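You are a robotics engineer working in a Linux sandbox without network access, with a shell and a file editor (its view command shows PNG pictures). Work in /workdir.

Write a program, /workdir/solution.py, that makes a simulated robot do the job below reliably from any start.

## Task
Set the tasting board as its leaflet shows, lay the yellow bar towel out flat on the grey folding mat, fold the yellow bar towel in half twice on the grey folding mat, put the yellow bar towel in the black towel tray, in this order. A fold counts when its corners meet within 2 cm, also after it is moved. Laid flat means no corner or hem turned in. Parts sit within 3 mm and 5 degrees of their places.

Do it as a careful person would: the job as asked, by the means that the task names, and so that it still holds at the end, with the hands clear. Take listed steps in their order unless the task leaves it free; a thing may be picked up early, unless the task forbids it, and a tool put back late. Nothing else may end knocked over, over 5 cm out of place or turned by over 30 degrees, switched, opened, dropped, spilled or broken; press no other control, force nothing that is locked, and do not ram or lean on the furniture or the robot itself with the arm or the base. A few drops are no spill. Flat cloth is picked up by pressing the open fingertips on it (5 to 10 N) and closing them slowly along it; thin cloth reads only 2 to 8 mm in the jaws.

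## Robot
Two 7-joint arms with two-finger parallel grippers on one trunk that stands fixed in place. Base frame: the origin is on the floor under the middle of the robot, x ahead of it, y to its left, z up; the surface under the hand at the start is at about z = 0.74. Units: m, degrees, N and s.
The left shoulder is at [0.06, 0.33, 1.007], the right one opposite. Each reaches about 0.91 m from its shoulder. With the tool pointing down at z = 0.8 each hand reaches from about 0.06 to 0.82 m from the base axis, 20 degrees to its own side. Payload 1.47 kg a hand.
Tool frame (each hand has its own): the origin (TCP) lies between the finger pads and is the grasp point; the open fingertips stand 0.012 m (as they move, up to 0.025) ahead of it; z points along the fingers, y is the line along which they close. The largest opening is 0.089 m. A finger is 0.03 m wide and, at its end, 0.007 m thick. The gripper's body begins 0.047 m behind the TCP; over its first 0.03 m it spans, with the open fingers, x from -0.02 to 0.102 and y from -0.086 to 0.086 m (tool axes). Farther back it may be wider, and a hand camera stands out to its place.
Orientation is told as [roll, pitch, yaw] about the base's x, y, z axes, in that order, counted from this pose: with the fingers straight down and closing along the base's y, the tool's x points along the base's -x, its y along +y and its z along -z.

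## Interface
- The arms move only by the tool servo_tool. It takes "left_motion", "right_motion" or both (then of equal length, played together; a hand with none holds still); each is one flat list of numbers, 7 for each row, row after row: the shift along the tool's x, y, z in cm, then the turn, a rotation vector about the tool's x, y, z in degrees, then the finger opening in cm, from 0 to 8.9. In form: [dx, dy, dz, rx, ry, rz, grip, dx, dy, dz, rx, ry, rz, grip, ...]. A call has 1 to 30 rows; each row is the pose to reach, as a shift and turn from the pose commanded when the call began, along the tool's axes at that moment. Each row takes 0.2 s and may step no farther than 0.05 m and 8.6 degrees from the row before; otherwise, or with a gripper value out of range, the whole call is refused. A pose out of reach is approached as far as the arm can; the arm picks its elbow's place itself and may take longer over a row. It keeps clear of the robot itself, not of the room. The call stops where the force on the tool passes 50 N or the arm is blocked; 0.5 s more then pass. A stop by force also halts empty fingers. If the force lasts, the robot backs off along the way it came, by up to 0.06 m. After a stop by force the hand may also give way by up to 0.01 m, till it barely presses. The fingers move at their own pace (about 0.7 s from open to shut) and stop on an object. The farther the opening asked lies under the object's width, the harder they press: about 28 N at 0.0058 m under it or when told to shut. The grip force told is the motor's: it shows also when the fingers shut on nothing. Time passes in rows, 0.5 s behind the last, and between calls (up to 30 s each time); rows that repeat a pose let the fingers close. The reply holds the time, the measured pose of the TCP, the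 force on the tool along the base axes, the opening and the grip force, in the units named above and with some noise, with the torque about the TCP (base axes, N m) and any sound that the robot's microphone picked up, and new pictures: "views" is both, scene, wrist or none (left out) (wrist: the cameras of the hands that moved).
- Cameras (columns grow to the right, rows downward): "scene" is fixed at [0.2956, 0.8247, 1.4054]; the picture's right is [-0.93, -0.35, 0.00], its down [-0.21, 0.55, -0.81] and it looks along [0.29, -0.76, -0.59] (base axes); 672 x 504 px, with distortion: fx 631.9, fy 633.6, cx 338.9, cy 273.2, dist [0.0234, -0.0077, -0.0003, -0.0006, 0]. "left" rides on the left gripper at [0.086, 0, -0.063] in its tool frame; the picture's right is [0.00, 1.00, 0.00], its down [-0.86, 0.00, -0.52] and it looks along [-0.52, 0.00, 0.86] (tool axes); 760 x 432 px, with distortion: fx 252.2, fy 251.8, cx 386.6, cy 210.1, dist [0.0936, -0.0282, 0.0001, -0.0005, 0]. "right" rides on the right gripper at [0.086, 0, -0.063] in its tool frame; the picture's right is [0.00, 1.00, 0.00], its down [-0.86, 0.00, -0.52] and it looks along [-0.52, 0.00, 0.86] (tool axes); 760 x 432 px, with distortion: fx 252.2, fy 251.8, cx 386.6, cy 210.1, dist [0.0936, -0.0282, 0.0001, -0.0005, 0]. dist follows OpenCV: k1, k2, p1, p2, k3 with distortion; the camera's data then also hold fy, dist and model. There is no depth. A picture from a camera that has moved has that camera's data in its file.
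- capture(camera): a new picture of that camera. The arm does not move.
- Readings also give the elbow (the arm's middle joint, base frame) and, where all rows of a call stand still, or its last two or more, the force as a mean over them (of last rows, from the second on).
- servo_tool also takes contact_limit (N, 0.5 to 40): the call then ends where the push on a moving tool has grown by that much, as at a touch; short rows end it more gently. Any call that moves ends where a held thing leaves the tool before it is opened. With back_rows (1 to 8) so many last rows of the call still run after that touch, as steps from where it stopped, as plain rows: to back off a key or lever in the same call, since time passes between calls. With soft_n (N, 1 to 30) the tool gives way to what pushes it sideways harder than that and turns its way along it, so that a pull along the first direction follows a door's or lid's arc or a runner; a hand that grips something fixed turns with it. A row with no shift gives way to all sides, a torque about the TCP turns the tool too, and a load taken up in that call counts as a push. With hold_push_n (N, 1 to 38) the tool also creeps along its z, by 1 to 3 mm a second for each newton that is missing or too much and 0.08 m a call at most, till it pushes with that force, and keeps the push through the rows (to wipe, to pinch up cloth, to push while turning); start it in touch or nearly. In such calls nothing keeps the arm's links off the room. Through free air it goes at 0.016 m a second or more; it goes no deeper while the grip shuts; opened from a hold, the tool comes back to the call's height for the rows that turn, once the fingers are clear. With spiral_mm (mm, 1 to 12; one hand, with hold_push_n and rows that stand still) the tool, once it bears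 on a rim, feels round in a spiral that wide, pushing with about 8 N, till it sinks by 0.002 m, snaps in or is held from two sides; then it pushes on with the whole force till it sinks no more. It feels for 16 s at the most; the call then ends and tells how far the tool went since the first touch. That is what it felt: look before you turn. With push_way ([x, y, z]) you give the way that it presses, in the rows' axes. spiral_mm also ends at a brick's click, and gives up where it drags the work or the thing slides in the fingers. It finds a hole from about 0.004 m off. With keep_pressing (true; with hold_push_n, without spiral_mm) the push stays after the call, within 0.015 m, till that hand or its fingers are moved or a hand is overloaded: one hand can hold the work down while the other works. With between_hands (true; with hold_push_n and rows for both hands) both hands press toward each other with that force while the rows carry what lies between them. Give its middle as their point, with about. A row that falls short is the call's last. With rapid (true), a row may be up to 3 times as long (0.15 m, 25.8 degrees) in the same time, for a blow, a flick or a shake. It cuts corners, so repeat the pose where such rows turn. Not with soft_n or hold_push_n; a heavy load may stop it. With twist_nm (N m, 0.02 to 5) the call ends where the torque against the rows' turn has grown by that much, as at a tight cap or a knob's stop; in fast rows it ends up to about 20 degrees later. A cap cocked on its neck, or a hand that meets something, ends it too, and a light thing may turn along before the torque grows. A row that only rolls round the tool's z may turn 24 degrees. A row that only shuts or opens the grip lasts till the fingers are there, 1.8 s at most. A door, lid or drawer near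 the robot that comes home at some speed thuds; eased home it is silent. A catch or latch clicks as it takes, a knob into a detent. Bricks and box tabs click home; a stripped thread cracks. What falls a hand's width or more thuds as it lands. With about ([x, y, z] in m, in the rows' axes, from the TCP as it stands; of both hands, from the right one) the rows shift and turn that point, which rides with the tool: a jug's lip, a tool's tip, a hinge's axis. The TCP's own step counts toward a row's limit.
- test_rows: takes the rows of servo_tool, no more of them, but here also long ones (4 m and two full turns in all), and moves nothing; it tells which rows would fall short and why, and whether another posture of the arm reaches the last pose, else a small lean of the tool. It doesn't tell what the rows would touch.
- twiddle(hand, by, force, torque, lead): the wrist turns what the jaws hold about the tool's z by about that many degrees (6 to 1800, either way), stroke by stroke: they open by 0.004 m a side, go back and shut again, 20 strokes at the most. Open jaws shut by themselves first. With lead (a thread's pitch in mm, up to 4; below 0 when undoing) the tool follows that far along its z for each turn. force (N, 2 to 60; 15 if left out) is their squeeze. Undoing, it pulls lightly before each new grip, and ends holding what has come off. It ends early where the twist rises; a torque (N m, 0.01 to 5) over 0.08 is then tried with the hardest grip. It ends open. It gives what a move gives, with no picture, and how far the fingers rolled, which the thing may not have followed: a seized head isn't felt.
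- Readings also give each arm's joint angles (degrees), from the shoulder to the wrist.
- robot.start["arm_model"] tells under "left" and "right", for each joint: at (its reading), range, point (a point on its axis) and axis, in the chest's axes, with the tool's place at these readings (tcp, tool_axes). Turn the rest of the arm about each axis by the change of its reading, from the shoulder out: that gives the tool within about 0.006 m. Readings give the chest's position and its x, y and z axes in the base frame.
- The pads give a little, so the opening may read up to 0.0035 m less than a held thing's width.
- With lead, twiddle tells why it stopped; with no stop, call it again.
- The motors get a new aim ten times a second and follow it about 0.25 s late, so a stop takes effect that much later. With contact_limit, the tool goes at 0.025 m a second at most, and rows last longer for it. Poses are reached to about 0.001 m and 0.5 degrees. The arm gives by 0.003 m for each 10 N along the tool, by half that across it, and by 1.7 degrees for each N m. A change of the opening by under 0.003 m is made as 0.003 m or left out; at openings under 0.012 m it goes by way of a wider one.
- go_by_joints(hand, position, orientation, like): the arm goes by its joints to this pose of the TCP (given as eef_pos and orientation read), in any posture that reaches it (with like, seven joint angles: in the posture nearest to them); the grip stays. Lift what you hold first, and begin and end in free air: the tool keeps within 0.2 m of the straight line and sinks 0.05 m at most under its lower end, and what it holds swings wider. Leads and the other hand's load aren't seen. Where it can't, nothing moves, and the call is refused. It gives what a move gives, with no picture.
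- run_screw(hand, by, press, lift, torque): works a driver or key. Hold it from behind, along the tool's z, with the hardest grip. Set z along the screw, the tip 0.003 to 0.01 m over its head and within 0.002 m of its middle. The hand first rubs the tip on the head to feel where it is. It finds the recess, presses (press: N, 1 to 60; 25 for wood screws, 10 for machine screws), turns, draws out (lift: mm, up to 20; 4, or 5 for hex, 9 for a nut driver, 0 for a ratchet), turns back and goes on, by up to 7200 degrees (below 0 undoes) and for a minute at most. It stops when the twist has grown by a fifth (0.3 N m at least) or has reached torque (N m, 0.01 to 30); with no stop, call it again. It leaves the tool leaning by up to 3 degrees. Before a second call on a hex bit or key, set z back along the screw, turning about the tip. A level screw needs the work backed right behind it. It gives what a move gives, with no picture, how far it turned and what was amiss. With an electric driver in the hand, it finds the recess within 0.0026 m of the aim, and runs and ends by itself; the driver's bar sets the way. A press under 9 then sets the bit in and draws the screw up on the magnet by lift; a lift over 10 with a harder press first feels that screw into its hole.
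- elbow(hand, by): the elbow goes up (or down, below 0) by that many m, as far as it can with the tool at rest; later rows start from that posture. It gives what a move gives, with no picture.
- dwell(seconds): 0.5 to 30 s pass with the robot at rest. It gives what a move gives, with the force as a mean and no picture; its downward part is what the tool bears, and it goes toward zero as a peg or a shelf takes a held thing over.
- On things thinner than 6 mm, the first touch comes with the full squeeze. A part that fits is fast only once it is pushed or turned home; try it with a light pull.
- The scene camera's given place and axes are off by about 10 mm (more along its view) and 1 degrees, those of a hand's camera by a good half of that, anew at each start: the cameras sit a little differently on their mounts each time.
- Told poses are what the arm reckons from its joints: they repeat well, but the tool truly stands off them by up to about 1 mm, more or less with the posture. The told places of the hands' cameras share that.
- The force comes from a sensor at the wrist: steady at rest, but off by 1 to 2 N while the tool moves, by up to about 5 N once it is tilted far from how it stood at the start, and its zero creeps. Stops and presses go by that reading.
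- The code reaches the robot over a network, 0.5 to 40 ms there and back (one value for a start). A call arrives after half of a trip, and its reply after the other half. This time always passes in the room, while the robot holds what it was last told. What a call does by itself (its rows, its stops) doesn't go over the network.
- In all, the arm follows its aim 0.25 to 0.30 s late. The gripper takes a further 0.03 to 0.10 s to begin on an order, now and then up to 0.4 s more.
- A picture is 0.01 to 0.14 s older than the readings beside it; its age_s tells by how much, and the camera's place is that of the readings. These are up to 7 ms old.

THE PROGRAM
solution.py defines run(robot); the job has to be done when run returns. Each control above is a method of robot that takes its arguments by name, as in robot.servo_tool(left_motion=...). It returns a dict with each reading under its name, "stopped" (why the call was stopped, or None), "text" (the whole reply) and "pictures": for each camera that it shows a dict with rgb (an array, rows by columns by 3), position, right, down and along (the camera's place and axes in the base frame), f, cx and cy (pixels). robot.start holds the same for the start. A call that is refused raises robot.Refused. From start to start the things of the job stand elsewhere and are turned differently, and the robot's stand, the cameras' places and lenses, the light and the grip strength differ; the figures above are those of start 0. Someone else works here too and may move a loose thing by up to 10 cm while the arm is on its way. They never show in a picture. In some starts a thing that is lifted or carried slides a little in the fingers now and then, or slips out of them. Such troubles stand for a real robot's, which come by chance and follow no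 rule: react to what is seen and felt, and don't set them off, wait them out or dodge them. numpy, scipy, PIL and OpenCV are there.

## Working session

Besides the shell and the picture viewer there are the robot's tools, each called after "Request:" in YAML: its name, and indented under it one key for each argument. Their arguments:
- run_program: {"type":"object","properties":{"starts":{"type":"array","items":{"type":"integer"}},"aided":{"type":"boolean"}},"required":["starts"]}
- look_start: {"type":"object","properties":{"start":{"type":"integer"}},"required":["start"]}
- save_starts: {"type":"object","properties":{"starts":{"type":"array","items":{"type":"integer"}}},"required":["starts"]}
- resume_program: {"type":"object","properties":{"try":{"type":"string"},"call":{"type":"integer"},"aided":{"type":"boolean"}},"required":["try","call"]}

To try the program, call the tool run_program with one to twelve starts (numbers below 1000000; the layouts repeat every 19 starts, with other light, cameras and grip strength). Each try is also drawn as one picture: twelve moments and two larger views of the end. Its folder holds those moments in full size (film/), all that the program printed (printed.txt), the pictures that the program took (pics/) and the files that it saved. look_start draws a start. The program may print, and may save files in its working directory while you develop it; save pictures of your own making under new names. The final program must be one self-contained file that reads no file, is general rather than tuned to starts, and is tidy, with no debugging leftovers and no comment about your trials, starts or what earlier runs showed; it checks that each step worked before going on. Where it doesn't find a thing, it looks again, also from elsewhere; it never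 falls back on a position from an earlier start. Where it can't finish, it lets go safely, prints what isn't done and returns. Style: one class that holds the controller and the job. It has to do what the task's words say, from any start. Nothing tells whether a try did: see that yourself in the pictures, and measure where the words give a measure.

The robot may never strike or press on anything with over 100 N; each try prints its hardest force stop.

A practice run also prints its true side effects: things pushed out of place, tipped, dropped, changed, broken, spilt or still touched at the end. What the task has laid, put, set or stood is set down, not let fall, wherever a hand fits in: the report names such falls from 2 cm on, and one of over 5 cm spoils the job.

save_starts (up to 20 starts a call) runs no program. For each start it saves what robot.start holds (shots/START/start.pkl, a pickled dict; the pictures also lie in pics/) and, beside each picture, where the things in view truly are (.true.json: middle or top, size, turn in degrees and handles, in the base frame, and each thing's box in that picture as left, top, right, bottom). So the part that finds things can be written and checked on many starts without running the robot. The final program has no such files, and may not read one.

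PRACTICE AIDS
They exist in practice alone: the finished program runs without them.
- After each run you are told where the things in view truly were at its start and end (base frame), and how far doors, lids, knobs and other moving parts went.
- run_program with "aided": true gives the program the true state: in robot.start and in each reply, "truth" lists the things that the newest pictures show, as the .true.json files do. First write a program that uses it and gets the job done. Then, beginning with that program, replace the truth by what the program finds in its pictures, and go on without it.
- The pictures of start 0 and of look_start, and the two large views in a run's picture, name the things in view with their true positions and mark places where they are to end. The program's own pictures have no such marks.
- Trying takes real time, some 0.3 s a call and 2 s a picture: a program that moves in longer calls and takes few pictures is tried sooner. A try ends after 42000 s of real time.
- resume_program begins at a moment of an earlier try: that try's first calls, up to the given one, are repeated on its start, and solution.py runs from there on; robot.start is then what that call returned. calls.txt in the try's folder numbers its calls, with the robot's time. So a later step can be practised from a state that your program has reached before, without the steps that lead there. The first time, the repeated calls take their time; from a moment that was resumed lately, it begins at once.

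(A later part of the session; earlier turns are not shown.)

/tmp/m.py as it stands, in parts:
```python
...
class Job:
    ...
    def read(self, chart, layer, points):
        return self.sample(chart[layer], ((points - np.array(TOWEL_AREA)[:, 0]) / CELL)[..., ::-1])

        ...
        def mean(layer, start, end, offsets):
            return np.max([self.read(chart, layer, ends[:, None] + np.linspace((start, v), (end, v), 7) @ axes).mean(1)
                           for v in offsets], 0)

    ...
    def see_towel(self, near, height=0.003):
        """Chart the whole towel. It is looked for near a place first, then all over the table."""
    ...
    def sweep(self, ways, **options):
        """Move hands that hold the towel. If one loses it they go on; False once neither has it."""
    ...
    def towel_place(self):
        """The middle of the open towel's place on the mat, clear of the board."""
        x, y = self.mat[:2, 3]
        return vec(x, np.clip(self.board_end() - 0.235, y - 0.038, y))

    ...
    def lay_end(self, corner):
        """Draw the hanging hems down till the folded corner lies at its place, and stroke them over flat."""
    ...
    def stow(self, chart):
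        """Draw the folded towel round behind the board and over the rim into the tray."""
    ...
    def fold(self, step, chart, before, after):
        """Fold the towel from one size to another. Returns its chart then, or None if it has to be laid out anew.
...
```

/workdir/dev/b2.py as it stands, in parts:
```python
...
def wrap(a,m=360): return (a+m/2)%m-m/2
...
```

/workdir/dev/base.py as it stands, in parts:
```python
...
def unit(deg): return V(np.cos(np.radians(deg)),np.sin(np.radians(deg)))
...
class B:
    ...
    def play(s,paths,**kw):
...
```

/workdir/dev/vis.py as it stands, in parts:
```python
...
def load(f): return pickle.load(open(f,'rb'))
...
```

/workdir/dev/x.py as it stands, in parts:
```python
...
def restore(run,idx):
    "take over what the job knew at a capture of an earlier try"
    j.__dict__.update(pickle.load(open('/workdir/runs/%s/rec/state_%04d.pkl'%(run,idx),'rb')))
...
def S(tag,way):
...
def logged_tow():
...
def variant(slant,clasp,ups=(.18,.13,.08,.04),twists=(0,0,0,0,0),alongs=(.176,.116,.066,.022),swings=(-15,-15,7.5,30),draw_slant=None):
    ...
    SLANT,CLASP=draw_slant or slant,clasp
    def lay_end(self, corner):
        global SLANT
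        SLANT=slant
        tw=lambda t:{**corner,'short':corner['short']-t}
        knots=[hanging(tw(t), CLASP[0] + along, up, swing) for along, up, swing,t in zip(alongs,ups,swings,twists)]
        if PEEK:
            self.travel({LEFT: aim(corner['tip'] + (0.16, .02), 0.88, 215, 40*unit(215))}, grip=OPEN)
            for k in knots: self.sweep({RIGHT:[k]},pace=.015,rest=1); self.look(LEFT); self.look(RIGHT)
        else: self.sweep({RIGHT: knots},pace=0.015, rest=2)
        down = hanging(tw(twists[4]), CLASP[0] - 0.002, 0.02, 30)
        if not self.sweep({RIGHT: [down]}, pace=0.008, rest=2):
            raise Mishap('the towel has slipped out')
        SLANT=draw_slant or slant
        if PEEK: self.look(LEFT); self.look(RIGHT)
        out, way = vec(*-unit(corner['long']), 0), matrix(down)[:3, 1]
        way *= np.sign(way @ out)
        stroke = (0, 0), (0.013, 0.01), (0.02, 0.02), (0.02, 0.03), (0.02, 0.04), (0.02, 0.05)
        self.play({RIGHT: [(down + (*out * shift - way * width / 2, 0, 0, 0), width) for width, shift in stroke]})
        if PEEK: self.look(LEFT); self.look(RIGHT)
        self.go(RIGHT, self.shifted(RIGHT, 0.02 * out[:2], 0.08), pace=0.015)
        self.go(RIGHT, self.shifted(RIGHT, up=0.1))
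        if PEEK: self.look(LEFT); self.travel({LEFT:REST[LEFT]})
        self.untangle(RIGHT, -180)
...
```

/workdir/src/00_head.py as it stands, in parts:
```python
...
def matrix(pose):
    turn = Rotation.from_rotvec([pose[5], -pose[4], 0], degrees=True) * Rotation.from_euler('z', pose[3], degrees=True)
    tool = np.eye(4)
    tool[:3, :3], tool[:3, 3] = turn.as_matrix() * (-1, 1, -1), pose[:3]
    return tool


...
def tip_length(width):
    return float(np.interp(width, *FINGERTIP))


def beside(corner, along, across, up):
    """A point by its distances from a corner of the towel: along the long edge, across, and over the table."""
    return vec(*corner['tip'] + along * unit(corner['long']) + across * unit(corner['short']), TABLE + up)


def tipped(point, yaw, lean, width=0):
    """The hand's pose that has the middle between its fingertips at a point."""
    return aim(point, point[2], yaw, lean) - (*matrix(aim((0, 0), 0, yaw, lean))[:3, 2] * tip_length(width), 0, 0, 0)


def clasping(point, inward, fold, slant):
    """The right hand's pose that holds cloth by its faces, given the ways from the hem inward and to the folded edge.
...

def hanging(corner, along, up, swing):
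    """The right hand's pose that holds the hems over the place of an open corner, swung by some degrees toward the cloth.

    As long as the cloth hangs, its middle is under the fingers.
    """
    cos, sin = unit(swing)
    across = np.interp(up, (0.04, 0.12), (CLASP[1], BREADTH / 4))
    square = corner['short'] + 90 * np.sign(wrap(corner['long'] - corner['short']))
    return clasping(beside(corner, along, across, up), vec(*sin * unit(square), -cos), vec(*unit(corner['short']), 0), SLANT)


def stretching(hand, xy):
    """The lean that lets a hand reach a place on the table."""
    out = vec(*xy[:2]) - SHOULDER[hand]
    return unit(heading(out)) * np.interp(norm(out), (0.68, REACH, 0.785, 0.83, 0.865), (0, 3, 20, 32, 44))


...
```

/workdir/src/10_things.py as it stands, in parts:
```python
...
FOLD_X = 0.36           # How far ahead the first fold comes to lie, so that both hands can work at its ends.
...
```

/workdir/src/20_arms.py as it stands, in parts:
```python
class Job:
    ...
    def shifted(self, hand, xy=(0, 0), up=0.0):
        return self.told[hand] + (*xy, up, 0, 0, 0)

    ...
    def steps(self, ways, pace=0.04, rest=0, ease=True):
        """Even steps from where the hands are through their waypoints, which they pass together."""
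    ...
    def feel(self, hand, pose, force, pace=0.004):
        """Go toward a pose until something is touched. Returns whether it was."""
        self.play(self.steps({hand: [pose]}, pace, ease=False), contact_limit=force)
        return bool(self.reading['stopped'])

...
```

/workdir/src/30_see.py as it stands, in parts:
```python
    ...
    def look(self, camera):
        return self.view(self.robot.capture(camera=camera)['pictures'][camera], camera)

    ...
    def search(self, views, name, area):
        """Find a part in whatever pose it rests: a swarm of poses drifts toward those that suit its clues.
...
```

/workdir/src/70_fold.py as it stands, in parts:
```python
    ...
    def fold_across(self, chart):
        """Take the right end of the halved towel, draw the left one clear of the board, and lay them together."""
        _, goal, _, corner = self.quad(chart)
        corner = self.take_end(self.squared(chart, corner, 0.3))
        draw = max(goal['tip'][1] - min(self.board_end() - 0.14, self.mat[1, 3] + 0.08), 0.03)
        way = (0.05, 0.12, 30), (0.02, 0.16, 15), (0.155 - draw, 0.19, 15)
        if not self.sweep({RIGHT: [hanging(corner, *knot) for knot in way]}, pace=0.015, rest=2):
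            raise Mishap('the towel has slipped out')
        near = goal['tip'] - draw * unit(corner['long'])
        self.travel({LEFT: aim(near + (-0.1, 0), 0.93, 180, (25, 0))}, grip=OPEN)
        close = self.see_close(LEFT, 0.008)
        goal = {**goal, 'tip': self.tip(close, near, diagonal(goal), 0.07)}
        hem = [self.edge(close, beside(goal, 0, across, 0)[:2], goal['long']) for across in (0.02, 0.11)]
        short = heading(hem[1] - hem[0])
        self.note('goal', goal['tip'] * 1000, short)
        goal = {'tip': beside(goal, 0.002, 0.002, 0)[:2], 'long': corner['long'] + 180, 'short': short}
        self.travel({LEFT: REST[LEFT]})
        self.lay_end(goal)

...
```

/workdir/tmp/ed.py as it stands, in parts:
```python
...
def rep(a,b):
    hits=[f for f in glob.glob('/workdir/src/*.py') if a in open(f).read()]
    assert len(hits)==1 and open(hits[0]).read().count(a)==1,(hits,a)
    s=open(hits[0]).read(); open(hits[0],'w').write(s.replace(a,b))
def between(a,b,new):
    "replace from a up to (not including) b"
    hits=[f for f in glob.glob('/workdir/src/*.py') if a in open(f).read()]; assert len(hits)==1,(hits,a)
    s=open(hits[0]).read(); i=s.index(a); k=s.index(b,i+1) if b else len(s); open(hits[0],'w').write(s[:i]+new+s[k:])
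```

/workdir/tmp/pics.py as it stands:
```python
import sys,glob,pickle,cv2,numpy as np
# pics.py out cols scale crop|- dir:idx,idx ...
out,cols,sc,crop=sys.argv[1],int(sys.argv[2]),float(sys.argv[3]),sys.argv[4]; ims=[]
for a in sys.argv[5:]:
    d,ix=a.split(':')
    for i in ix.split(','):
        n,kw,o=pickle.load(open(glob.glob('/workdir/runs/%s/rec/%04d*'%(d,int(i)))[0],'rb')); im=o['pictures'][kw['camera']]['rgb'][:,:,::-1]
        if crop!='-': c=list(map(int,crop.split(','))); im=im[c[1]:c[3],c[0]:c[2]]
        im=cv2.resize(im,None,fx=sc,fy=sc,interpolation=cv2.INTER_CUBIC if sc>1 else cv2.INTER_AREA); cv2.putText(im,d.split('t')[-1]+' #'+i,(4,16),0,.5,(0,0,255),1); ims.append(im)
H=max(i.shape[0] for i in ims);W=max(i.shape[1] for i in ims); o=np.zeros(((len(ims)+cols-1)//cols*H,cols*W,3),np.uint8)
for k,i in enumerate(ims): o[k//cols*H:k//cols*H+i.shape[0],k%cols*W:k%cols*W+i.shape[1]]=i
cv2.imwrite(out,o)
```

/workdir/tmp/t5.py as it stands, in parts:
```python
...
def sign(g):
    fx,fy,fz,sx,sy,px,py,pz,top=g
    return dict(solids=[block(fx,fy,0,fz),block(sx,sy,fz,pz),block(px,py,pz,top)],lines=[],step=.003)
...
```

View /workdir/tmp/a.png

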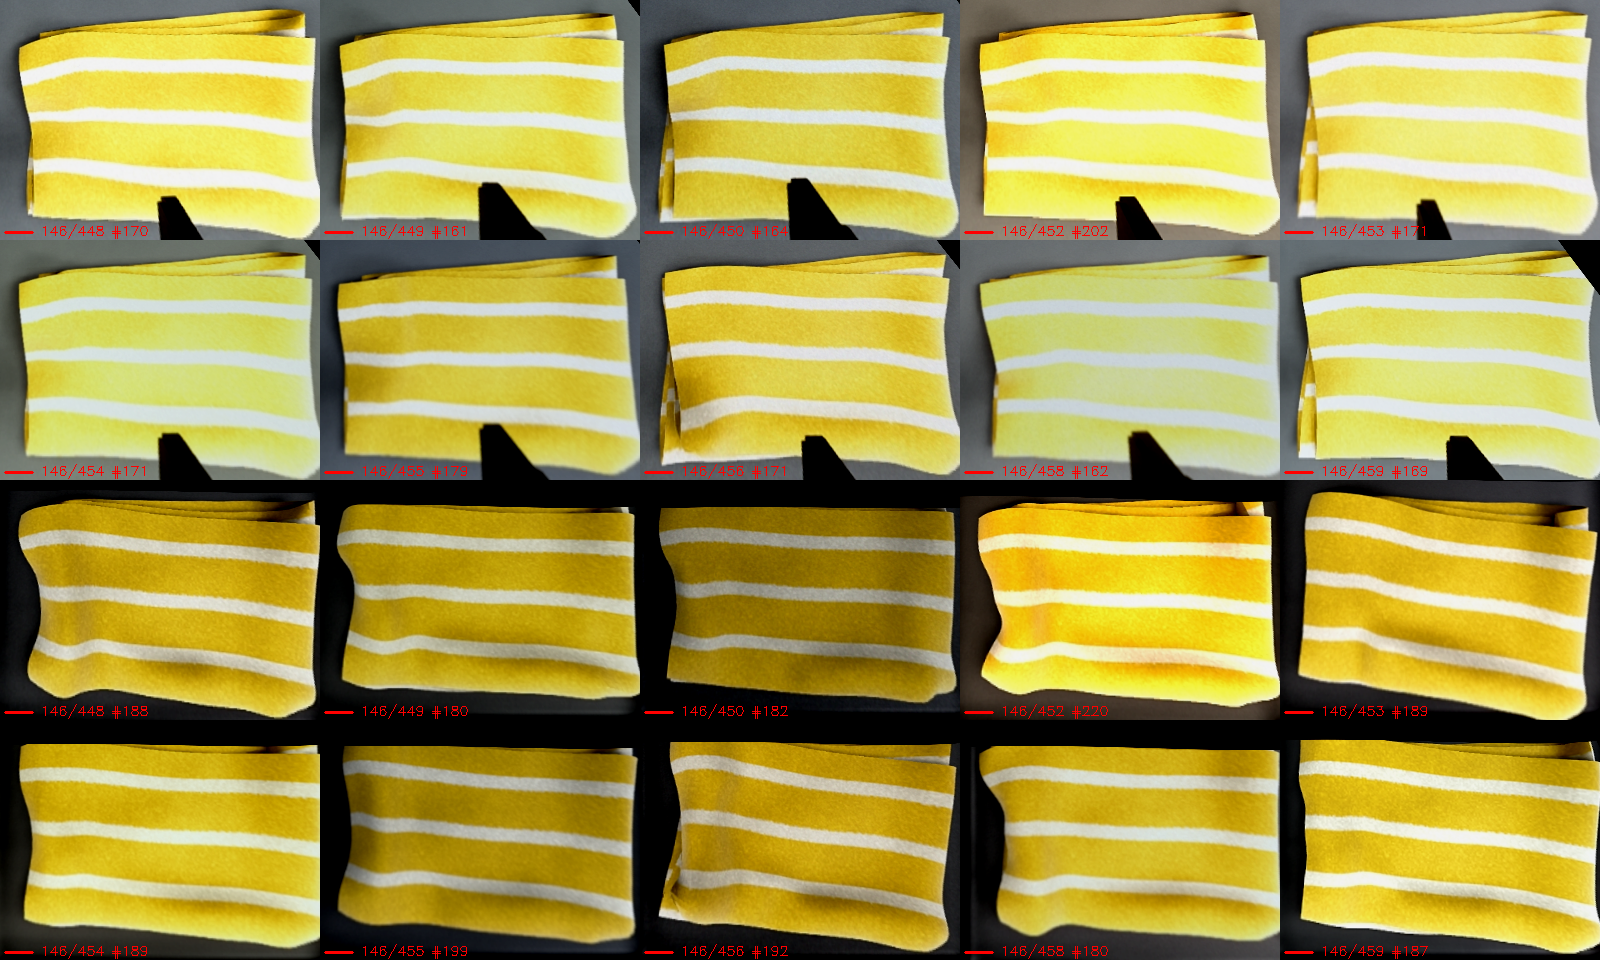

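```bash
cd /workdir && grep -n '^#16[0-9]' runs/146_start459/log.txt | cut -c1-80; sed -n 160,166p runs/146_start459/calls.txt; ls runs/146_start459/rec/state_016*; cat tmp/x.sh; grep -n 'NIP\|TRAIL\|CLASP\|SLANT\|FOLD_X =' src/10_things.py; sh tmp/x.sh <<'E'
restore('146_start459',162)
chart=j.see_towel(vec(FOLD_X + 0.07, j.towel_place()[1]),.006); S('folded',90)
logged_tow()
th=Job.take_hems
def take(s,hem,way): th(s,hem,way); S('nipped',90); s.look(LEFT)
Job.take_hems=take
def set_hems(self, way):
    def fingers(width, up, back=0):
        point = vec(*rear + (width / 2 - back) * unit(way), TABLE + up + width / 2 * np.sin(np.radians(20)))
        return tipped(point, self.told[LEFT][3], stretching(LEFT, rear) + 20 * unit(way), width)
    tool = matrix(self.told[LEFT])
    rear = (tool[:3, 3] + tool[:3, 2] * tip_length(0))[:2]
    self.look(LEFT)
    self.go(LEFT, fingers(0, 0.02), pace=0.01); S('leant',90)
    self.play({LEFT: [(fingers(width, 0.02), width) for width in (0, 0.013, 0.025, 0.037, 0.05, 0.05)]}); S('open',90); self.look(LEFT)
    self.feel(LEFT, fingers(0.05, 0), 2); S('down',90); self.look(LEFT)
    up = self.told[LEFT][2] - fingers(0.05, 0)[2]
    self.play(self.steps({LEFT: [fingers(0.05, up, 0.015)]}, pace=0.004), hold_push_n=3); S('drawn',90); self.look(LEFT)
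    self.go(LEFT, self.shifted(LEFT, up=0.08), pace=0.02); self.look(LEFT)
Job.set_hems=set_hems
j.stow(chart); S('end',90)
E
```

```text
60:#162 look right [[486,-84,750],[485,-91,749],[487,-93,743],[487,-94,741]] top
62:#163 S folded [486 -90 746] al [ 6 -1 -3 -4] lat [ 0  1 -1 -1] z [10  9  3  1
63:#167 look left [[486,-84,750],[485,-91,749],[487,-93,743],[487,-94,741]] top 
65:#169 look left [[486,-84,750],[485,-91,749],[487,-93,743],[487,-94,741]] top 
160 375.6 s go_by_joints
161 378.0 s servo_tool
162 378.0 s capture
163 378.2 s capture
164 381.4 s servo_tool
165 383.4 s go_by_joints
166 385.1 s go_by_joints
runs/146_start459/rec/state_0162.pkl
runs/146_start459/rec/state_0163.pkl
runs/146_start459/rec/state_0167.pkl
runs/146_start459/rec/state_0169.pkl
# x.sh < trial text : makes solution.py
cd /workdir; { printf "import sys; sys.path.insert(0,'/workdir/dev')\nimport dbg  # %s\nTEXT=r'''\n" "$(cat src/*.py dev/x.py | md5sum | cut -c1-8)"; cat; printf "'''\ndef run(robot): dbg.trial(robot,TEXT)\n"; } > solution.py
100:FOLD_X = 0.36           # How far ahead the first fold comes to lie, so that both hands can work at its ends.
101:TRAIL = 0.09            # The folded towel follows the hand like a trailer of this length.
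102:NIP = 0.06              # How far inside its hems the folded towel is pinned, so that all layers can buckle.
103:SLANT = 25
104:CLASP = 0.027, 0.06     # Where the folded towel is held by its faces: how far from the hems and from the fold.
```

Request:
resume_program:
  try: "146_start459"
  call: 162
  aided: true

```text
start 459: the program ran to its end; ended at 437 s after 48 calls; force stops 0; side effects: none; picture: runs/147_start459/film.png
truly, at the start (base frame, m): tasting board middle [0.471, 0.235, 0.752], turned -89.0 degrees; orange tasting cup middle [0.348, 0.096, 0.766], turned -114.0 degrees; orange name sign middle [0.29, 0.218, 0.78], turned -66.0 degrees; green tasting cup middle [0.356, 0.356, 0.766], turned -153.0 degrees; green name sign middle [0.263, 0.101, 0.78], turned -82.0 degrees; purple tasting cup middle [0.363, 0.274, 0.766], turned 71.0 degrees; purple name sign middle [0.356, 0.208, 0.78], turned -173.0 degrees; cocoa shaker middle [0.347, 0.162, 0.769], turned -97.0 degrees; yellow bar towel middle [0.669, -0.118, 0.744], its own corners [[0.645, 0.073, 0.741], [0.698, -0.072, 0.743], [0.678, -0.203, 0.743], [0.635, 0.007, 0.742]], 43% lying open; grey folding mat top [0.42, -0.2, 0.74], turned 90.0 degrees; black towel tray inside top [0.67, 0.255, 0.744], turned 90.0 degrees; black towel tray middle [0.67, 0.255, 0.752], turned -90.0 degrees
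truly, at the end (base frame, m): tasting board middle [0.471, 0.235, 0.752], turned -89.0 degrees; orange tasting cup middle [0.348, 0.096, 0.766], turned -114.0 degrees; orange name sign middle [0.29, 0.218, 0.78], turned -66.0 degrees; green tasting cup middle [0.356, 0.356, 0.766], turned -153.0 degrees; green name sign middle [0.263, 0.101, 0.78], turned -82.0 degrees; purple tasting cup middle [0.363, 0.274, 0.766], turned 71.0 degrees; purple name sign middle [0.356, 0.208, 0.78], turned -173.0 degrees; cocoa shaker middle [0.347, 0.162, 0.769], turned -97.0 degrees; yellow bar towel middle [0.67, 0.261, 0.751], its own corners [[0.728, 0.368, 0.745], [0.732, 0.357, 0.751], [0.73, 0.355, 0.745], [0.729, 0.352, 0.745]], 26% lying open; grey folding mat top [0.42, -0.2, 0.74], turned 90.0 degrees; black towel tray inside top [0.67, 0.255, 0.744], turned 90.0 degrees; orange t-shirt middle [0.41, -0.605, 0.749], its own corners (two of the hem, then the upper outer ends) [[0.438, -0.59, 0.748], [0.516, -0.511, 0.755], [0.49, -0.83, 0.741], [0.511, -0.538, 0.748]], the middle of its top edge [0.534, -0.575, 0.742], 46% lying open; black towel tray middle [0.67, 0.255, 0.752], turned -90.0 degrees
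```

```bash
cd /workdir && grep ' S \|look left' runs/147_start459/log.txt | cut -c1-110; I=$(grep 'look left' runs/147_start459/log.txt | tail -6 | cut -d' ' -f1 | tr -d '#' | tr '\n' ',' | sed 's/,$//'); python tmp/pics.py tmp/a.png 3 1 130,60,630,432 147_start459:$I
```

```text
#3 S folded [486 -90 746] al [ 6 -1 -3 -4] lat [ 0  1 -1 -1] z [10  9  3  1] max 13 w 88.8 88.8 F [-0.2  0.3 -
#7 look left [[486,-84,750],[485,-91,749],[487,-93,743],[487,-94,741]] top 772 open 0.26 d 7 2 13 6 11 8
#9 look left [[486,-84,750],[485,-91,749],[487,-93,743],[487,-94,741]] top 772 open 0.26 d 7 2 13 6 11 8
#14 S nipped [ 482 -115  774] al [  9   4  -4 -10] lat [-1  3 -1 -1] z [36 44 34 24] max 24 w 7.1 69.9 F [-0.3
#15 look left [[483,-106,776],[479,-111,784],[483,-119,774],[483,-125,764]] top 798 open 0.22 d 10 11 22 13 13
#17 S tow [ 574 -152  778] al [ 4  0 -2 -3] lat [-6  2  1  3] z [44 49 36 23] max 26 w 6.7 69.9 F [-0.2  0.6 -
#19 S tow [ 655 -130  779] al [ 3  2 -2 -3] lat [-6  2  1  4] z [46 51 37 23] max 28 w 6.7 69.9 F [-0.3  0.1 -
#21 S tow [716 -30 786] al [ 5  2 -1 -5] lat [-5  3  0  2] z [53 57 43 29] max 28 w 6.7 69.9 F [-0.5 -0.2 -1. 
#23 S tow [729  83 816] al [ 6  1 -1 -5] lat [-4  2  0  1] z [84 88 72 58] max 30 w 6.7 69.9 F [-0.1  0.  -1.3
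#25 S tow [730 191 807] al [ 7  1 -1 -6] lat [-2  3  0  1] z [75 79 64 49] max 30 w 6.7 69.9 F [ 0.1  0.3 -1. 
#27 S tow [728 292 782] al [ 8 -1 -2 -6] lat [-1  3  0  0] z [50 54 38 24] max 30 w 6.7 69.9 F [-0.3 -0.1 -0.7
#29 S tow [729 326 776] al [ 7  0 -1 -5] lat [-1  3 -1  0] z [44 48 32 18] max 30 w 6.7 69.9 F [ 0.   0.3 -0.8
#30 look left [[730,333,784],[726,326,788],[730,324,772],[729,321,758]] top 795 open 0.21 d 9 14 28 16 15 30
#32 S leant [729 319 780] al [ 1 -5  1  2] lat [-2  3  0  0] z [51 51 37 21] max 30 w 6.3 69.9 F [ 0.3 -0.1 -1
#34 S open [730 363 746] al [10  0 -3 -6] lat [ 2 -2  0  1] z [ 5 11  5  5] max 16 w 50.0 69.9 F [ 0.   0.4 -1
#35 look left [[728,373,745],[732,363,751],[730,360,745],[729,357,745]] top 777 open 0.25 d 12 3 16 7 13 9
#37 S down [730 363 746] al [10  0 -3 -6] lat [ 2 -2 -1  0] z [ 5 11  5  5] max 16 w 49.6 69.9 F [ 0.5 -0.1  0
#38 look left [[728,373,745],[732,363,751],[731,360,745],[730,357,745]] top 777 open 0.25 d 12 3 16 6 13 8
#40 S drawn [730 359 746] al [10 -1 -3 -6] lat [ 2 -2  0  1] z [ 5 11  5  5] max 16 w 50.4 69.9 F [0.1 0.2 1.1
#41 look left [[728,369,745],[732,358,751],[730,356,745],[729,353,745]] top 776 open 0.26 d 13 3 16 6 13 8
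#43 look left [[728,368,745],[732,357,751],[730,355,745],[729,352,745]] top 776 open 0.26 d 13 3 16 6 13 8
#45 look left [[728,368,745],[732,357,751],[730,355,745],[729,352,745]] top 776 open 0.26 d 13 3 16 6 13 8
#47 look left [[728,368,745],[732,357,751],[730,355,745],[729,352,745]] top 776 open 0.26 d 13 3 16 6 13 8
#48 S end [730 358 746] al [10 -1 -3 -6] lat [ 2 -2  0  1] z [ 5 11  5  5] max 16 w 88.8 88.8 F [-1.   0.5 -0.
```

View /workdir/tmp/a.png

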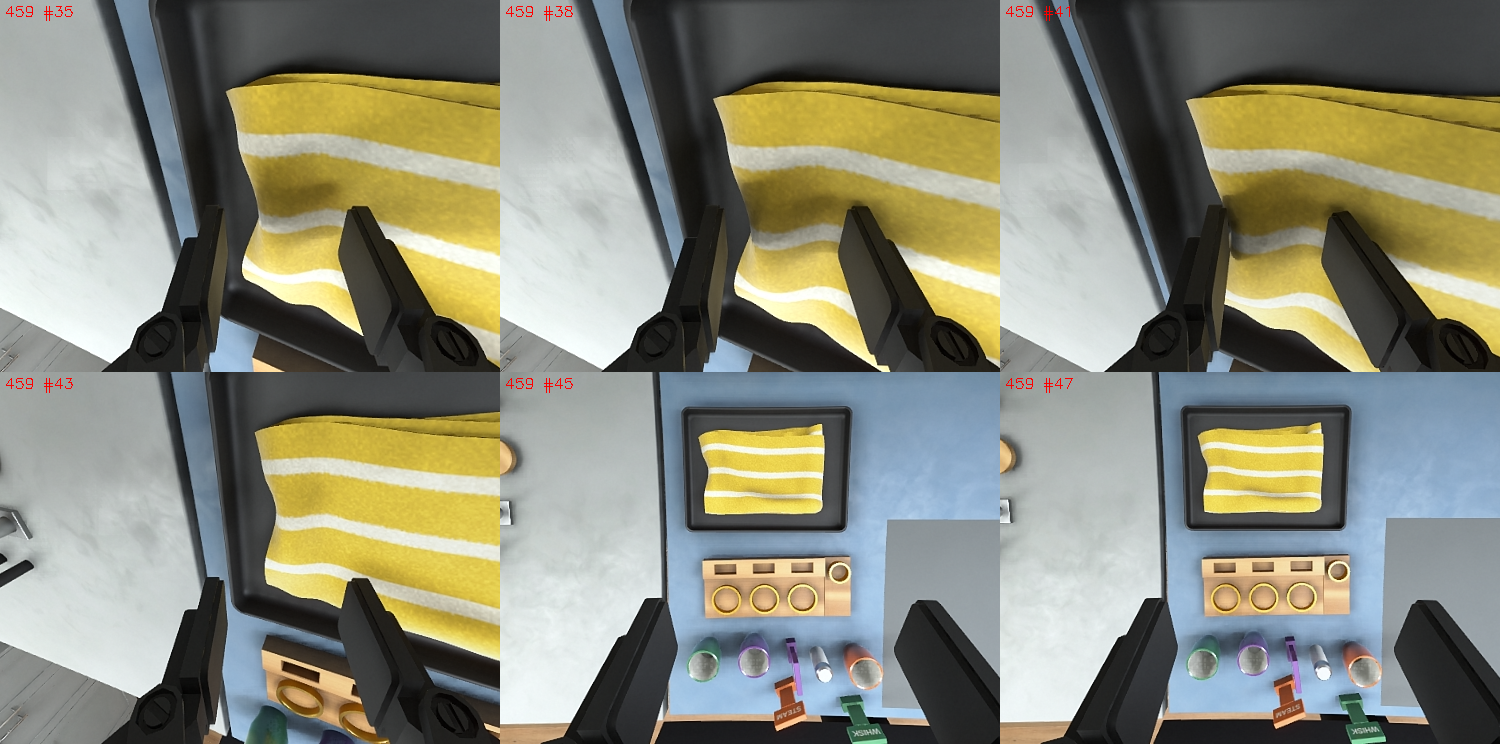

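```bash
cd /workdir && cat > tmp/sk.py <<'E'
import sys,glob,re,numpy as np,json
rows=[]
for d in sorted(sum((glob.glob('/workdir/runs/%s_*'%p) for p in sys.argv[1:]),[])):
    L=open(d+'/log.txt').read().split('\n'); last=None; st=[]
    for l in L:
        m=re.search(r'look \w+ (\[\[.*?\]\])',l)
        if m: last=np.array(json.loads(m.group(1)))
        if ' middles ' in l: st=[last]
        if ' FOLD ' in l: st.append(last)
    if len(st)<3 or 'Error' in '\n'.join(L): continue
    flat,s,f,e=st[0],st[1],st[-1],last
    o=np.argsort(flat[:,1]); r,l=o[:2],o[2:]; A,B=sorted(r,key=lambda i:flat[i,0]); D,C=sorted(l,key=lambda i:flat[i,0])
    row=[flat[B,1]-flat[A,1],flat[C,1]-flat[D,1], s[B,1]-s[A,1],s[C,1]-s[D,1]]
    for c in (f,e): row+=[c[A,1]-c[B,1],c[C,1]-c[D,1],(c[A,1]+c[B,1]-c[C,1]-c[D,1])/2,(c[A,0]+c[B,0]-c[C,0]-c[D,0])/2,np.linalg.norm(c[:,None,:2]-c[:,:2],axis=2).max(),np.linalg.norm(c[:,None]-c,axis=2).max()]
    if row[-1]<60: rows.append(row)
    print(d[-12:],'flat %3d %3d | strip AB %3d CD %3d | mat AB %3d CD %3d h %3d x %3d max %2d/%2d | tray AB %3d CD %3d h %3d x %3d max %2d/%2d'%tuple(row),'zs',(s[[A,B,C,D],2]-740).tolist(),(f[[A,B,C,D],2]-740).tolist())
print(np.mean(rows,0).round(1)); print(np.std(rows,0).round(1))
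E
python tmp/sk.py 134; python tmp/sk.py 146
```

```text
134_start436 flat   5   0 | strip AB   9 CD   1 | mat AB   7 CD   1 h  -2 x  -3 max  7/12 | tray AB   3 CD  11 h   2 x  -5 max 11/14 zs [3, 10, 9, 6] [13, 12, 4, 2]
134_start437 flat  -8 -12 | strip AB   5 CD  -2 | mat AB   4 CD  -3 h  -5 x  -5 max 14/17 | tray AB  -1 CD   3 h   1 x   0 max  8/ 9 zs [3, 12, 11, 11] [20, 5, 4, 3]
134_start438 flat  -4  -1 | strip AB  10 CD   1 | mat AB   1 CD   3 h   1 x   0 max  3/ 8 | tray AB   2 CD  14 h   9 x  -2 max 17/18 zs [3, 12, 14, 7] [9, 8, 4, 1]
134_start439 flat -10  -9 | strip AB  10 CD   2 | mat AB   5 CD   3 h  -9 x  -1 max 13/15 | tray AB  -1 CD  13 h  -7 x   0 max 14/24 zs [1, 15, 8, 5] [15, 5, 3, 1]
134_start440 flat  -1  -1 | strip AB   8 CD   1 | mat AB   2 CD   1 h  -8 x   2 max 10/11 | tray AB   1 CD  15 h  -3 x   0 max 15/15 zs [4, 20, 13, 1] [8, 7, 9, 1]
134_start441 flat   1  -1 | strip AB   6 CD  -1 | mat AB   4 CD  -2 h  -1 x  -4 max  8/13 | tray AB   2 CD   5 h   1 x  -3 max  7/11 zs [4, 13, 16, 1] [14, 10, 10, 1]
134_start442 flat  -5  -5 | strip AB   6 CD   0 | mat AB 142 CD  -1 h -84 x -26 max 162/163 | tray AB 139 CD   6 h -79 x -29 max 160/160 zs [2, 12, 12, 1] [7, 8, 12, 1]
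134_start443 flat  -8 -12 | strip AB   5 CD  -2 | mat AB   3 CD  -3 h  -2 x   3 max  5/ 5 | tray AB   0 CD   9 h   3 x   0 max 12/12 zs [3, 11, 8, 8] [8, 4, 5, 4]
134_start444 flat   5   1 | strip AB  12 CD   2 | mat AB   7 CD   2 h  -5 x  -3 max 10/13 | tray AB  13 CD  13 h  -2 x  -4 max 15/22 zs [1, 12, 14, 1] [13, 12, 10, 1]
134_start445 flat   0  -6 | strip AB   5 CD  -1 | mat AB   4 CD  -2 h   1 x  -3 max  5/ 7 | tray AB   7 CD  -1 h   5 x  -1 max  9/10 zs [4, 12, 9, 8] [10, 8, 5, 4]
134_start446 flat  -1 -11 | strip AB  12 CD   1 | mat AB   7 CD   1 h  -4 x   1 max  8/ 9 | tray AB  11 CD  11 h   2 x   0 max 13/15 zs [1, 13, 8, 8] [11, 5, 6, 5]
134_start447 flat  -7  -5 | strip AB   7 CD  -3 | mat AB   0 CD  -1 h   3 x  -2 max  4/ 9 | tray AB   3 CD   6 h   9 x  -6 max 15/16 zs [2, 13, 18, 12] [10, 4, 4, 1]
[-2.5 -5.2  8.1 -0.1  4.   0.  -2.9 -1.5  8.3 11.4  3.6  9.   2.  -2.3
 12.7 15.4]
[5.  4.9 2.6 1.7 2.3 2.2 3.8 2.7 3.4 3.4 4.5 4.9 4.7 2.1 3.  4.6]
146_start448 flat  10   5 | strip AB  10 CD   1 | mat AB  11 CD   2 h  10 x -13 max 19/21 | tray AB  12 CD   4 h  22 x  -9 max 31/31 zs [4, 10, 15, 1] [10, 8, 2, 1]
146_start449 flat  -8 -11 | strip AB   4 CD  -1 | mat AB   6 CD  -2 h   8 x  -7 max 12/19 | tray AB   6 CD   1 h  15 x  -4 max 19/19 zs [4, 10, 9, 7] [22, 12, 7, 6]
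146_start450 flat   2  -2 | strip AB   7 CD   0 | mat AB   8 CD   0 h   1 x  -3 max  8/24 | tray AB   7 CD   3 h  13 x  -8 max 18/22 zs [4, 11, 10, 2] [25, 14, 6, 1]
146_start452 flat  -2  -5 | strip AB   5 CD  -3 | mat AB   5 CD  -3 h  11 x  -6 max 15/24 | tray AB  11 CD   2 h  18 x  -7 max 25/25 zs [4, 12, 12, 1] [22, 12, 4, 1]
146_start453 flat  -9 -12 | strip AB   5 CD  -2 | mat AB   5 CD  -2 h   1 x  -5 max  8/12 | tray AB  11 CD  -1 h   4 x   4 max 11/13 zs [3, 10, 12, 1] [13, 8, 7, 1]
146_start454 flat  -2  -5 | strip AB   6 CD   0 | mat AB   8 CD   0 h  10 x  -3 max 14/20 | tray AB  11 CD   3 h  21 x   0 max 28/28 zs [4, 10, 7, 6] [15, 14, 3, 1]
146_start455 flat  -1  -3 | strip AB   5 CD  -2 | mat AB   8 CD  -2 h  13 x  -3 max 18/21 | tray AB   7 CD   1 h  17 x   2 max 21/21 zs [4, 11, 11, 1] [15, 6, 3, 1]
146_start456 flat  -2  -6 | strip AB   7 CD  -1 | mat AB  -2 CD  -1 h   7 x   2 max  9/ 9 | tray AB  15 CD   1 h   7 x   0 max 17/17 zs [3, 12, 8, 7] [6, 1, 4, 2]
146_start458 flat   0  -4 | strip AB   9 CD   0 | mat AB   7 CD  -1 h  19 x  -4 max 23/24 | tray AB   9 CD   3 h  23 x  -4 max 29/29 zs [3, 13, 13, 1] [8, 1, 3, 1]
146_start459 flat   5   0 | strip AB   9 CD   1 | mat AB   7 CD   1 h   6 x  -1 max 10/13 | tray AB  10 CD   6 h  17 x   4 max 26/26 zs [1, 10, 12, 1] [10, 9, 3, 1]
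[-0.7 -4.3  6.7 -0.7  6.3 -0.8  8.8 -4.5 14.  19.2  9.9  2.3 15.8 -2.4
 23.  23.5]
[5.3 4.7 2.  1.3 3.2 1.5 5.1 3.8 5.1 5.2 2.6 1.8 5.9 4.9 6.1 5.6]
```

```bash
cd /workdir && sed -i "s/    print(d\[-12:\].*/    print(d[-12:],'mat AB %3d CD %3d h %3d x %3d max %2d\/%2d | tray AB %3d CD %3d h %3d x %3d max %2d\/%2d'%tuple(row[4:]),'z',*[' '.join('%2d'%z for z in c[[A,B,C,D],2]-740)+' |' for c in (flat,s,f,e)])/" tmp/sk.py; python tmp/sk.py 134 146 | head -22; for s in 449 450 452 453 455 456; do grep -B1 -A0 'look right' runs/146_start$s/log.txt | grep 'look right' | tail -2 | head -1 | cut -d' ' -f1 | tr -d '#' | sed "s/^/146_start$s:/"; done > tmp/args; python tmp/pics.py tmp/a.png 3 1 130,60,630,432 $(cat tmp/args)
```

```text
134_start436 mat AB   7 CD   1 h  -2 x  -3 max  7/12 | tray AB   3 CD  11 h   2 x  -5 max 11/14 z  1  8  3  1 |  3 10  9  6 | 13 12  4  2 | 16 15  6  5 |
134_start437 mat AB   4 CD  -3 h  -5 x  -5 max 14/17 | tray AB  -1 CD   3 h   1 x   0 max  8/ 9 z  1  9  3  1 |  3 12 11 11 | 20  5  4  3 | 15  8  7  8 |
134_start438 mat AB   1 CD   3 h   1 x   0 max  3/ 8 | tray AB   2 CD  14 h   9 x  -2 max 17/18 z  1 11  2  1 |  3 12 14  7 |  9  8  4  1 | 10  9  5  5 |
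134_start439 mat AB   5 CD   3 h  -9 x  -1 max 13/15 | tray AB  -1 CD  13 h  -7 x   0 max 14/24 z  6 11  1  1 |  1 15  8  5 | 15  5  3  1 | 25  8  5  5 |
134_start440 mat AB   2 CD   1 h  -8 x   2 max 10/11 | tray AB   1 CD  15 h  -3 x   0 max 15/15 z  1 18  3  6 |  4 20 13  1 |  8  7  9  1 | 13  9  7  5 |
134_start441 mat AB   4 CD  -2 h  -1 x  -4 max  8/13 | tray AB   2 CD   5 h   1 x  -3 max  7/11 z  1 11  2  9 |  4 13 16  1 | 14 10 10  1 | 15 13  6  5 |
134_start442 mat AB 142 CD  -1 h -84 x -26 max 162/163 | tray AB 139 CD   6 h -79 x -29 max 160/160 z  1 10  3  8 |  2 12 12  1 |  7  8 12  1 | 12 12 14  5 |
134_start443 mat AB   3 CD  -3 h  -2 x   3 max  5/ 5 | tray AB   0 CD   9 h   3 x   0 max 12/12 z  1  9  3  1 |  3 11  8  8 |  8  4  5  4 | 10  6  5  5 |
134_start444 mat AB   7 CD   2 h  -5 x  -3 max 10/13 | tray AB  13 CD  13 h  -2 x  -4 max 15/22 z  3  9  2  9 |  1 12 14  1 | 13 12 10  1 | 23 20  5  5 |
134_start445 mat AB   4 CD  -2 h   1 x  -3 max  5/ 7 | tray AB   7 CD  -1 h   5 x  -1 max  9/10 z  1 10  3  1 |  4 12  9  8 | 10  8  5  4 | 11 12  6  5 |
134_start446 mat AB   7 CD   1 h  -4 x   1 max  8/ 9 | tray AB  11 CD  11 h   2 x   0 max 13/15 z  1 11  3  1 |  1 13  8  8 | 11  5  6  5 | 13  8  5  5 |
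134_start447 mat AB   0 CD  -1 h   3 x  -2 max  4/ 9 | tray AB   3 CD   6 h   9 x  -6 max 15/16 z  1 10  3  1 |  2 13 18 12 | 10  4  4  1 | 10  5  5  5 |
146_start448 mat AB  11 CD   2 h  10 x -13 max 19/21 | tray AB  12 CD   4 h  22 x  -9 max 31/31 z  1  8  3  9 |  4 10 15  1 | 10  8  2  1 |  5  9  5  5 |
146_start449 mat AB   6 CD  -2 h   8 x  -7 max 12/19 | tray AB   6 CD   1 h  15 x  -4 max 19/19 z  1  9  3  1 |  4 10  9  7 | 22 12  7  6 |  5  9  6  5 |
146_start450 mat AB   8 CD   0 h   1 x  -3 max  8/24 | tray AB   7 CD   3 h  13 x  -8 max 18/22 z  2  9  2  2 |  4 11 10  2 | 25 14  6  1 | 17 11  6  5 |
146_start452 mat AB   5 CD  -3 h  11 x  -6 max 15/24 | tray AB  11 CD   2 h  18 x  -7 max 25/25 z  1 10  2  6 |  4 12 12  1 | 22 12  4  1 |  5  5  7  5 |
146_start453 mat AB   5 CD  -2 h   1 x  -5 max  8/12 | tray AB  11 CD  -1 h   4 x   4 max 11/13 z  1  8  3  6 |  3 10 12  1 | 13  8  7  1 |  5 12  6  5 |
146_start454 mat AB   8 CD   0 h  10 x  -3 max 14/20 | tray AB  11 CD   3 h  21 x   0 max 28/28 z  1  8  1  1 |  4 10  7  6 | 15 14  3  1 |  5  9  6  5 |
146_start455 mat AB   8 CD  -2 h  13 x  -3 max 18/21 | tray AB   7 CD   1 h  17 x   2 max 21/21 z  1  9  3  5 |  4 11 11  1 | 15  6  3  1 |  5  8  6  5 |
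146_start456 mat AB  -2 CD  -1 h   7 x   2 max  9/ 9 | tray AB  15 CD   1 h   7 x   0 max 17/17 z  1 10  3  1 |  3 12  8  7 |  6  1  4  2 |  7  6  9  5 |
146_start458 mat AB   7 CD  -1 h  19 x  -4 max 23/24 | tray AB   9 CD   3 h  23 x  -4 max 29/29 z  3 11  3  8 |  3 13 13  1 |  8  1  3  1 |  5  5  7  5 |
146_start459 mat AB   7 CD   1 h   6 x  -1 max 10/13 | tray AB  10 CD   6 h  17 x   4 max 26/26 z  4  8  3  6 |  1 10 12  1 | 10  9  3  1 |  5 10  5  5 |
```

View /workdir/tmp/a.png

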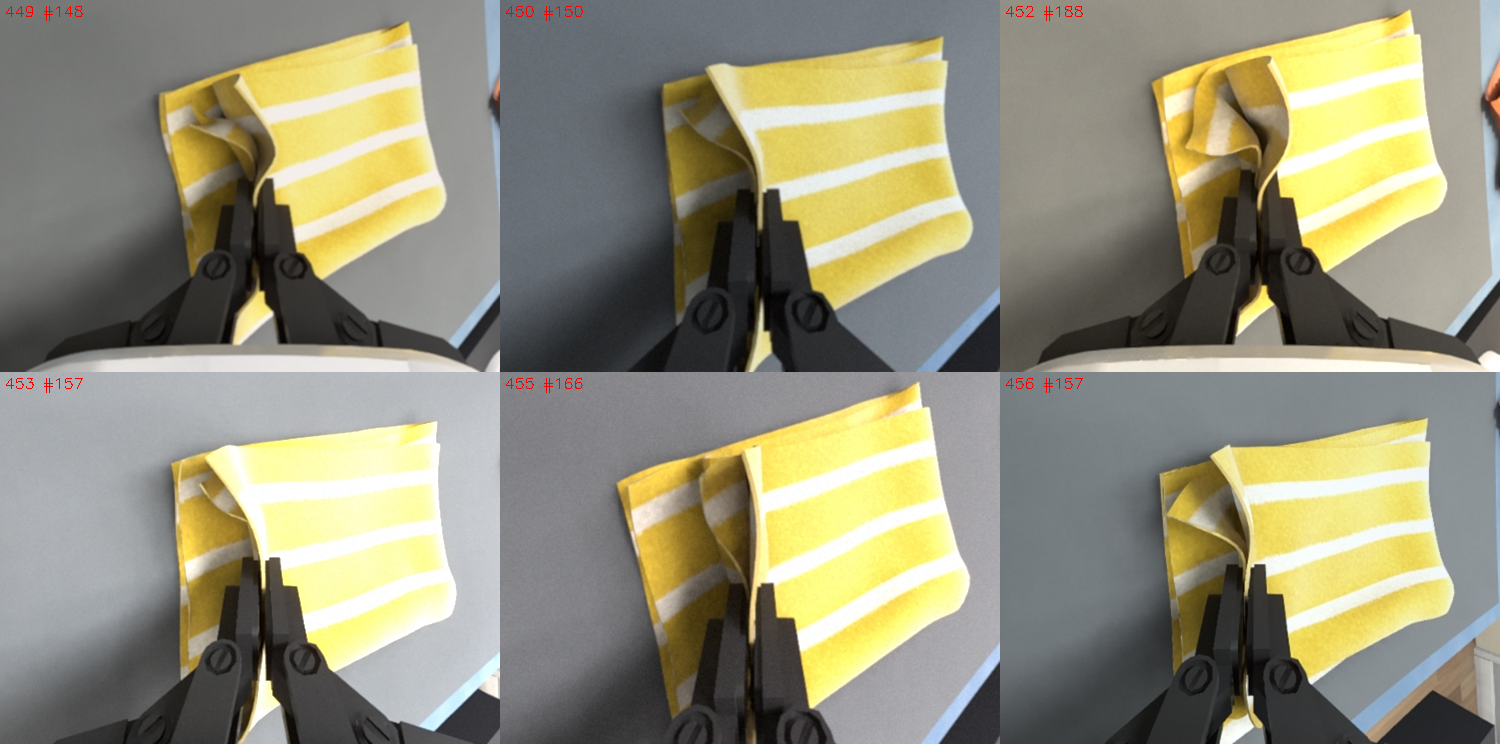

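```bash
cd /workdir && cp -r src src_bak_146 && cat tmp/ed.py && cd tmp && python - <<'E'
from ed import *
between('def hanging(corner','def stretching(','''def hanging(corner, along, across, up, swing, twist=0):
    """The right hand's pose that holds the hems beside an open corner, swung toward the cloth and twisted clockwise."""
    cos, sin = unit(swing)
    short = corner['short'] - twist
    square = short + 90 * np.sign(wrap(corner['long'] - short))
    return clasping(beside(corner, along, across, up), vec(*sin * unit(square), -cos), vec(*unit(short), 0), 28)


''')
between('    def lay_end(self','        out, way = vec(*-unit(corner','''    def lay_end(self, corner):
        """Draw the hanging hems down till their open corner lies on the given one, and stroke them over flat.

        The hand is twisted, since the stiff folded edge takes up more cloth in the bend. It passes on the
        open side, so that a curled corner unrolls as it meets the lower half.
        """
        slope = ((0.19, 0.065, 0.18, -15, 22), (0.13, 0.065, 0.13, -15, 22),
                 (0.086, 0.058, 0.08, 7.5, 17), (0.041, 0.046, 0.048, 25, 10))
        self.sweep({RIGHT: [hanging(corner, *knot) for knot in slope]}, pace=0.015, rest=2)
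        down = hanging(corner, 0.035, 0.057, 0.02, 30, 7)
        if not self.sweep({RIGHT: [down]}, pace=0.008, rest=2):
            raise Mishap('the towel has slipped out')
''')
rep('''        way = (0.05, 0.12, 30), (0.02, 0.16, 15), (0.155 - draw, 0.19, 15)
        if not self.sweep({RIGHT: [hanging(corner, *knot) for knot in way]}, pace=0.015, rest=2):''','''        way = [hanging(corner, along, BREADTH / 4, up, swing)
               for along, up, swing in ((0.05, 0.12, 30), (0.02, 0.16, 15), (0.155 - draw, 0.19, 15))]
        if not self.sweep({RIGHT: way}, pace=0.015, rest=2):''')
rep('''SLANT = 25
CLASP = 0.027, 0.06     # Where the folded towel is held by its faces: how far from the hems and from the fold.
''','')
E
cd ..; python - <<'E'
import glob,pickle,numpy as np,re
seen={}
for d in sorted(glob.glob('/workdir/runs/1[0-4]*')):
    try: st=pickle.load(open(glob.glob(d+'/rec/0000*')[0],'rb'))[2]; L=open(d+'/log.txt').read()
    except Exception: continue
    if st.get('time_s',1)>0.1 or 'truth' not in st: continue
    T={t['name']:t for t in st['truth']}
    m=re.search(r'look \w+ (\[\[.*?\]\])',L)
    if not m or ' middles' not in L: continue
    c=np.array(eval(m.group(1)))/1000
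    sf=sorted(glob.glob(d+'/rec/state_*'))
    tr=next((s['tray'] for s in (pickle.load(open(f,'rb')) for f in sf) if s['tray'] is not None),None)
    g=(abs(c[:,:2]-tr[:2,3])-(.1,.135)).max(1).min()
    n=int(d.split('start')[1]); seen.setdefault(n%19,[]).append('%d:g%d n%d'%(n,g*1000,L.split(' middles')[0].count('pair ')+L.split(' middles')[0].count('fetch')))
for k in sorted(seen): print(k,*seen[k])
E
```

```text
import glob
def rep(a,b):
    hits=[f for f in glob.glob('/workdir/src/*.py') if a in open(f).read()]
    assert len(hits)==1 and open(hits[0]).read().count(a)==1,(hits,a)
    s=open(hits[0]).read(); open(hits[0],'w').write(s.replace(a,b))
def between(a,b,new):
    "replace from a up to (not including) b"
    hits=[f for f in glob.glob('/workdir/src/*.py') if a in open(f).read()]; assert len(hits)==1,(hits,a)
    s=open(hits[0]).read(); i=s.index(a); k=s.index(b,i+1) if b else len(s); open(hits[0],'w').write(s[:i]+new+s[k:])
0 418:g59 n3 437:g56 n3 456:g59 n3
1 400:g71 n3 419:g34 n3 438:g31 n3 457:g31 n3
2 401:g71 n2 420:g69 n2 439:g67 n3 458:g71 n2
3 402:g47 n2 421:g47 n2 440:g46 n2 459:g48 n2
4 403:g42 n3 422:g38 n3 441:g40 n3
5 404:g54 n2 442:g53 n2
6 405:g26 n3 424:g27 n3 443:g30 n3
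7 406:g50 n3 425:g50 n3 444:g49 n2
8 407:g33 n3 426:g34 n3 445:g33 n3
9 408:g57 n3 427:g57 n3 446:g56 n3
10 409:g41 n3 428:g41 n3 447:g40 n3
11 410:g32 n3 429:g36 n3 448:g33 n3
12 411:g41 n2 430:g40 n2 449:g41 n2
13 412:g91 n3 431:g88 n2 450:g88 n2
14 413:g19 n3 432:g18 n2
15 414:g33 n2 433:g31 n2 452:g31 n2
16 415:g65 n2 434:g67 n2 453:g64 n2
17 416:g24 n3 435:g24 n3 454:g26 n3
18 417:g62 n3 436:g61 n3 455:g63 n3
```

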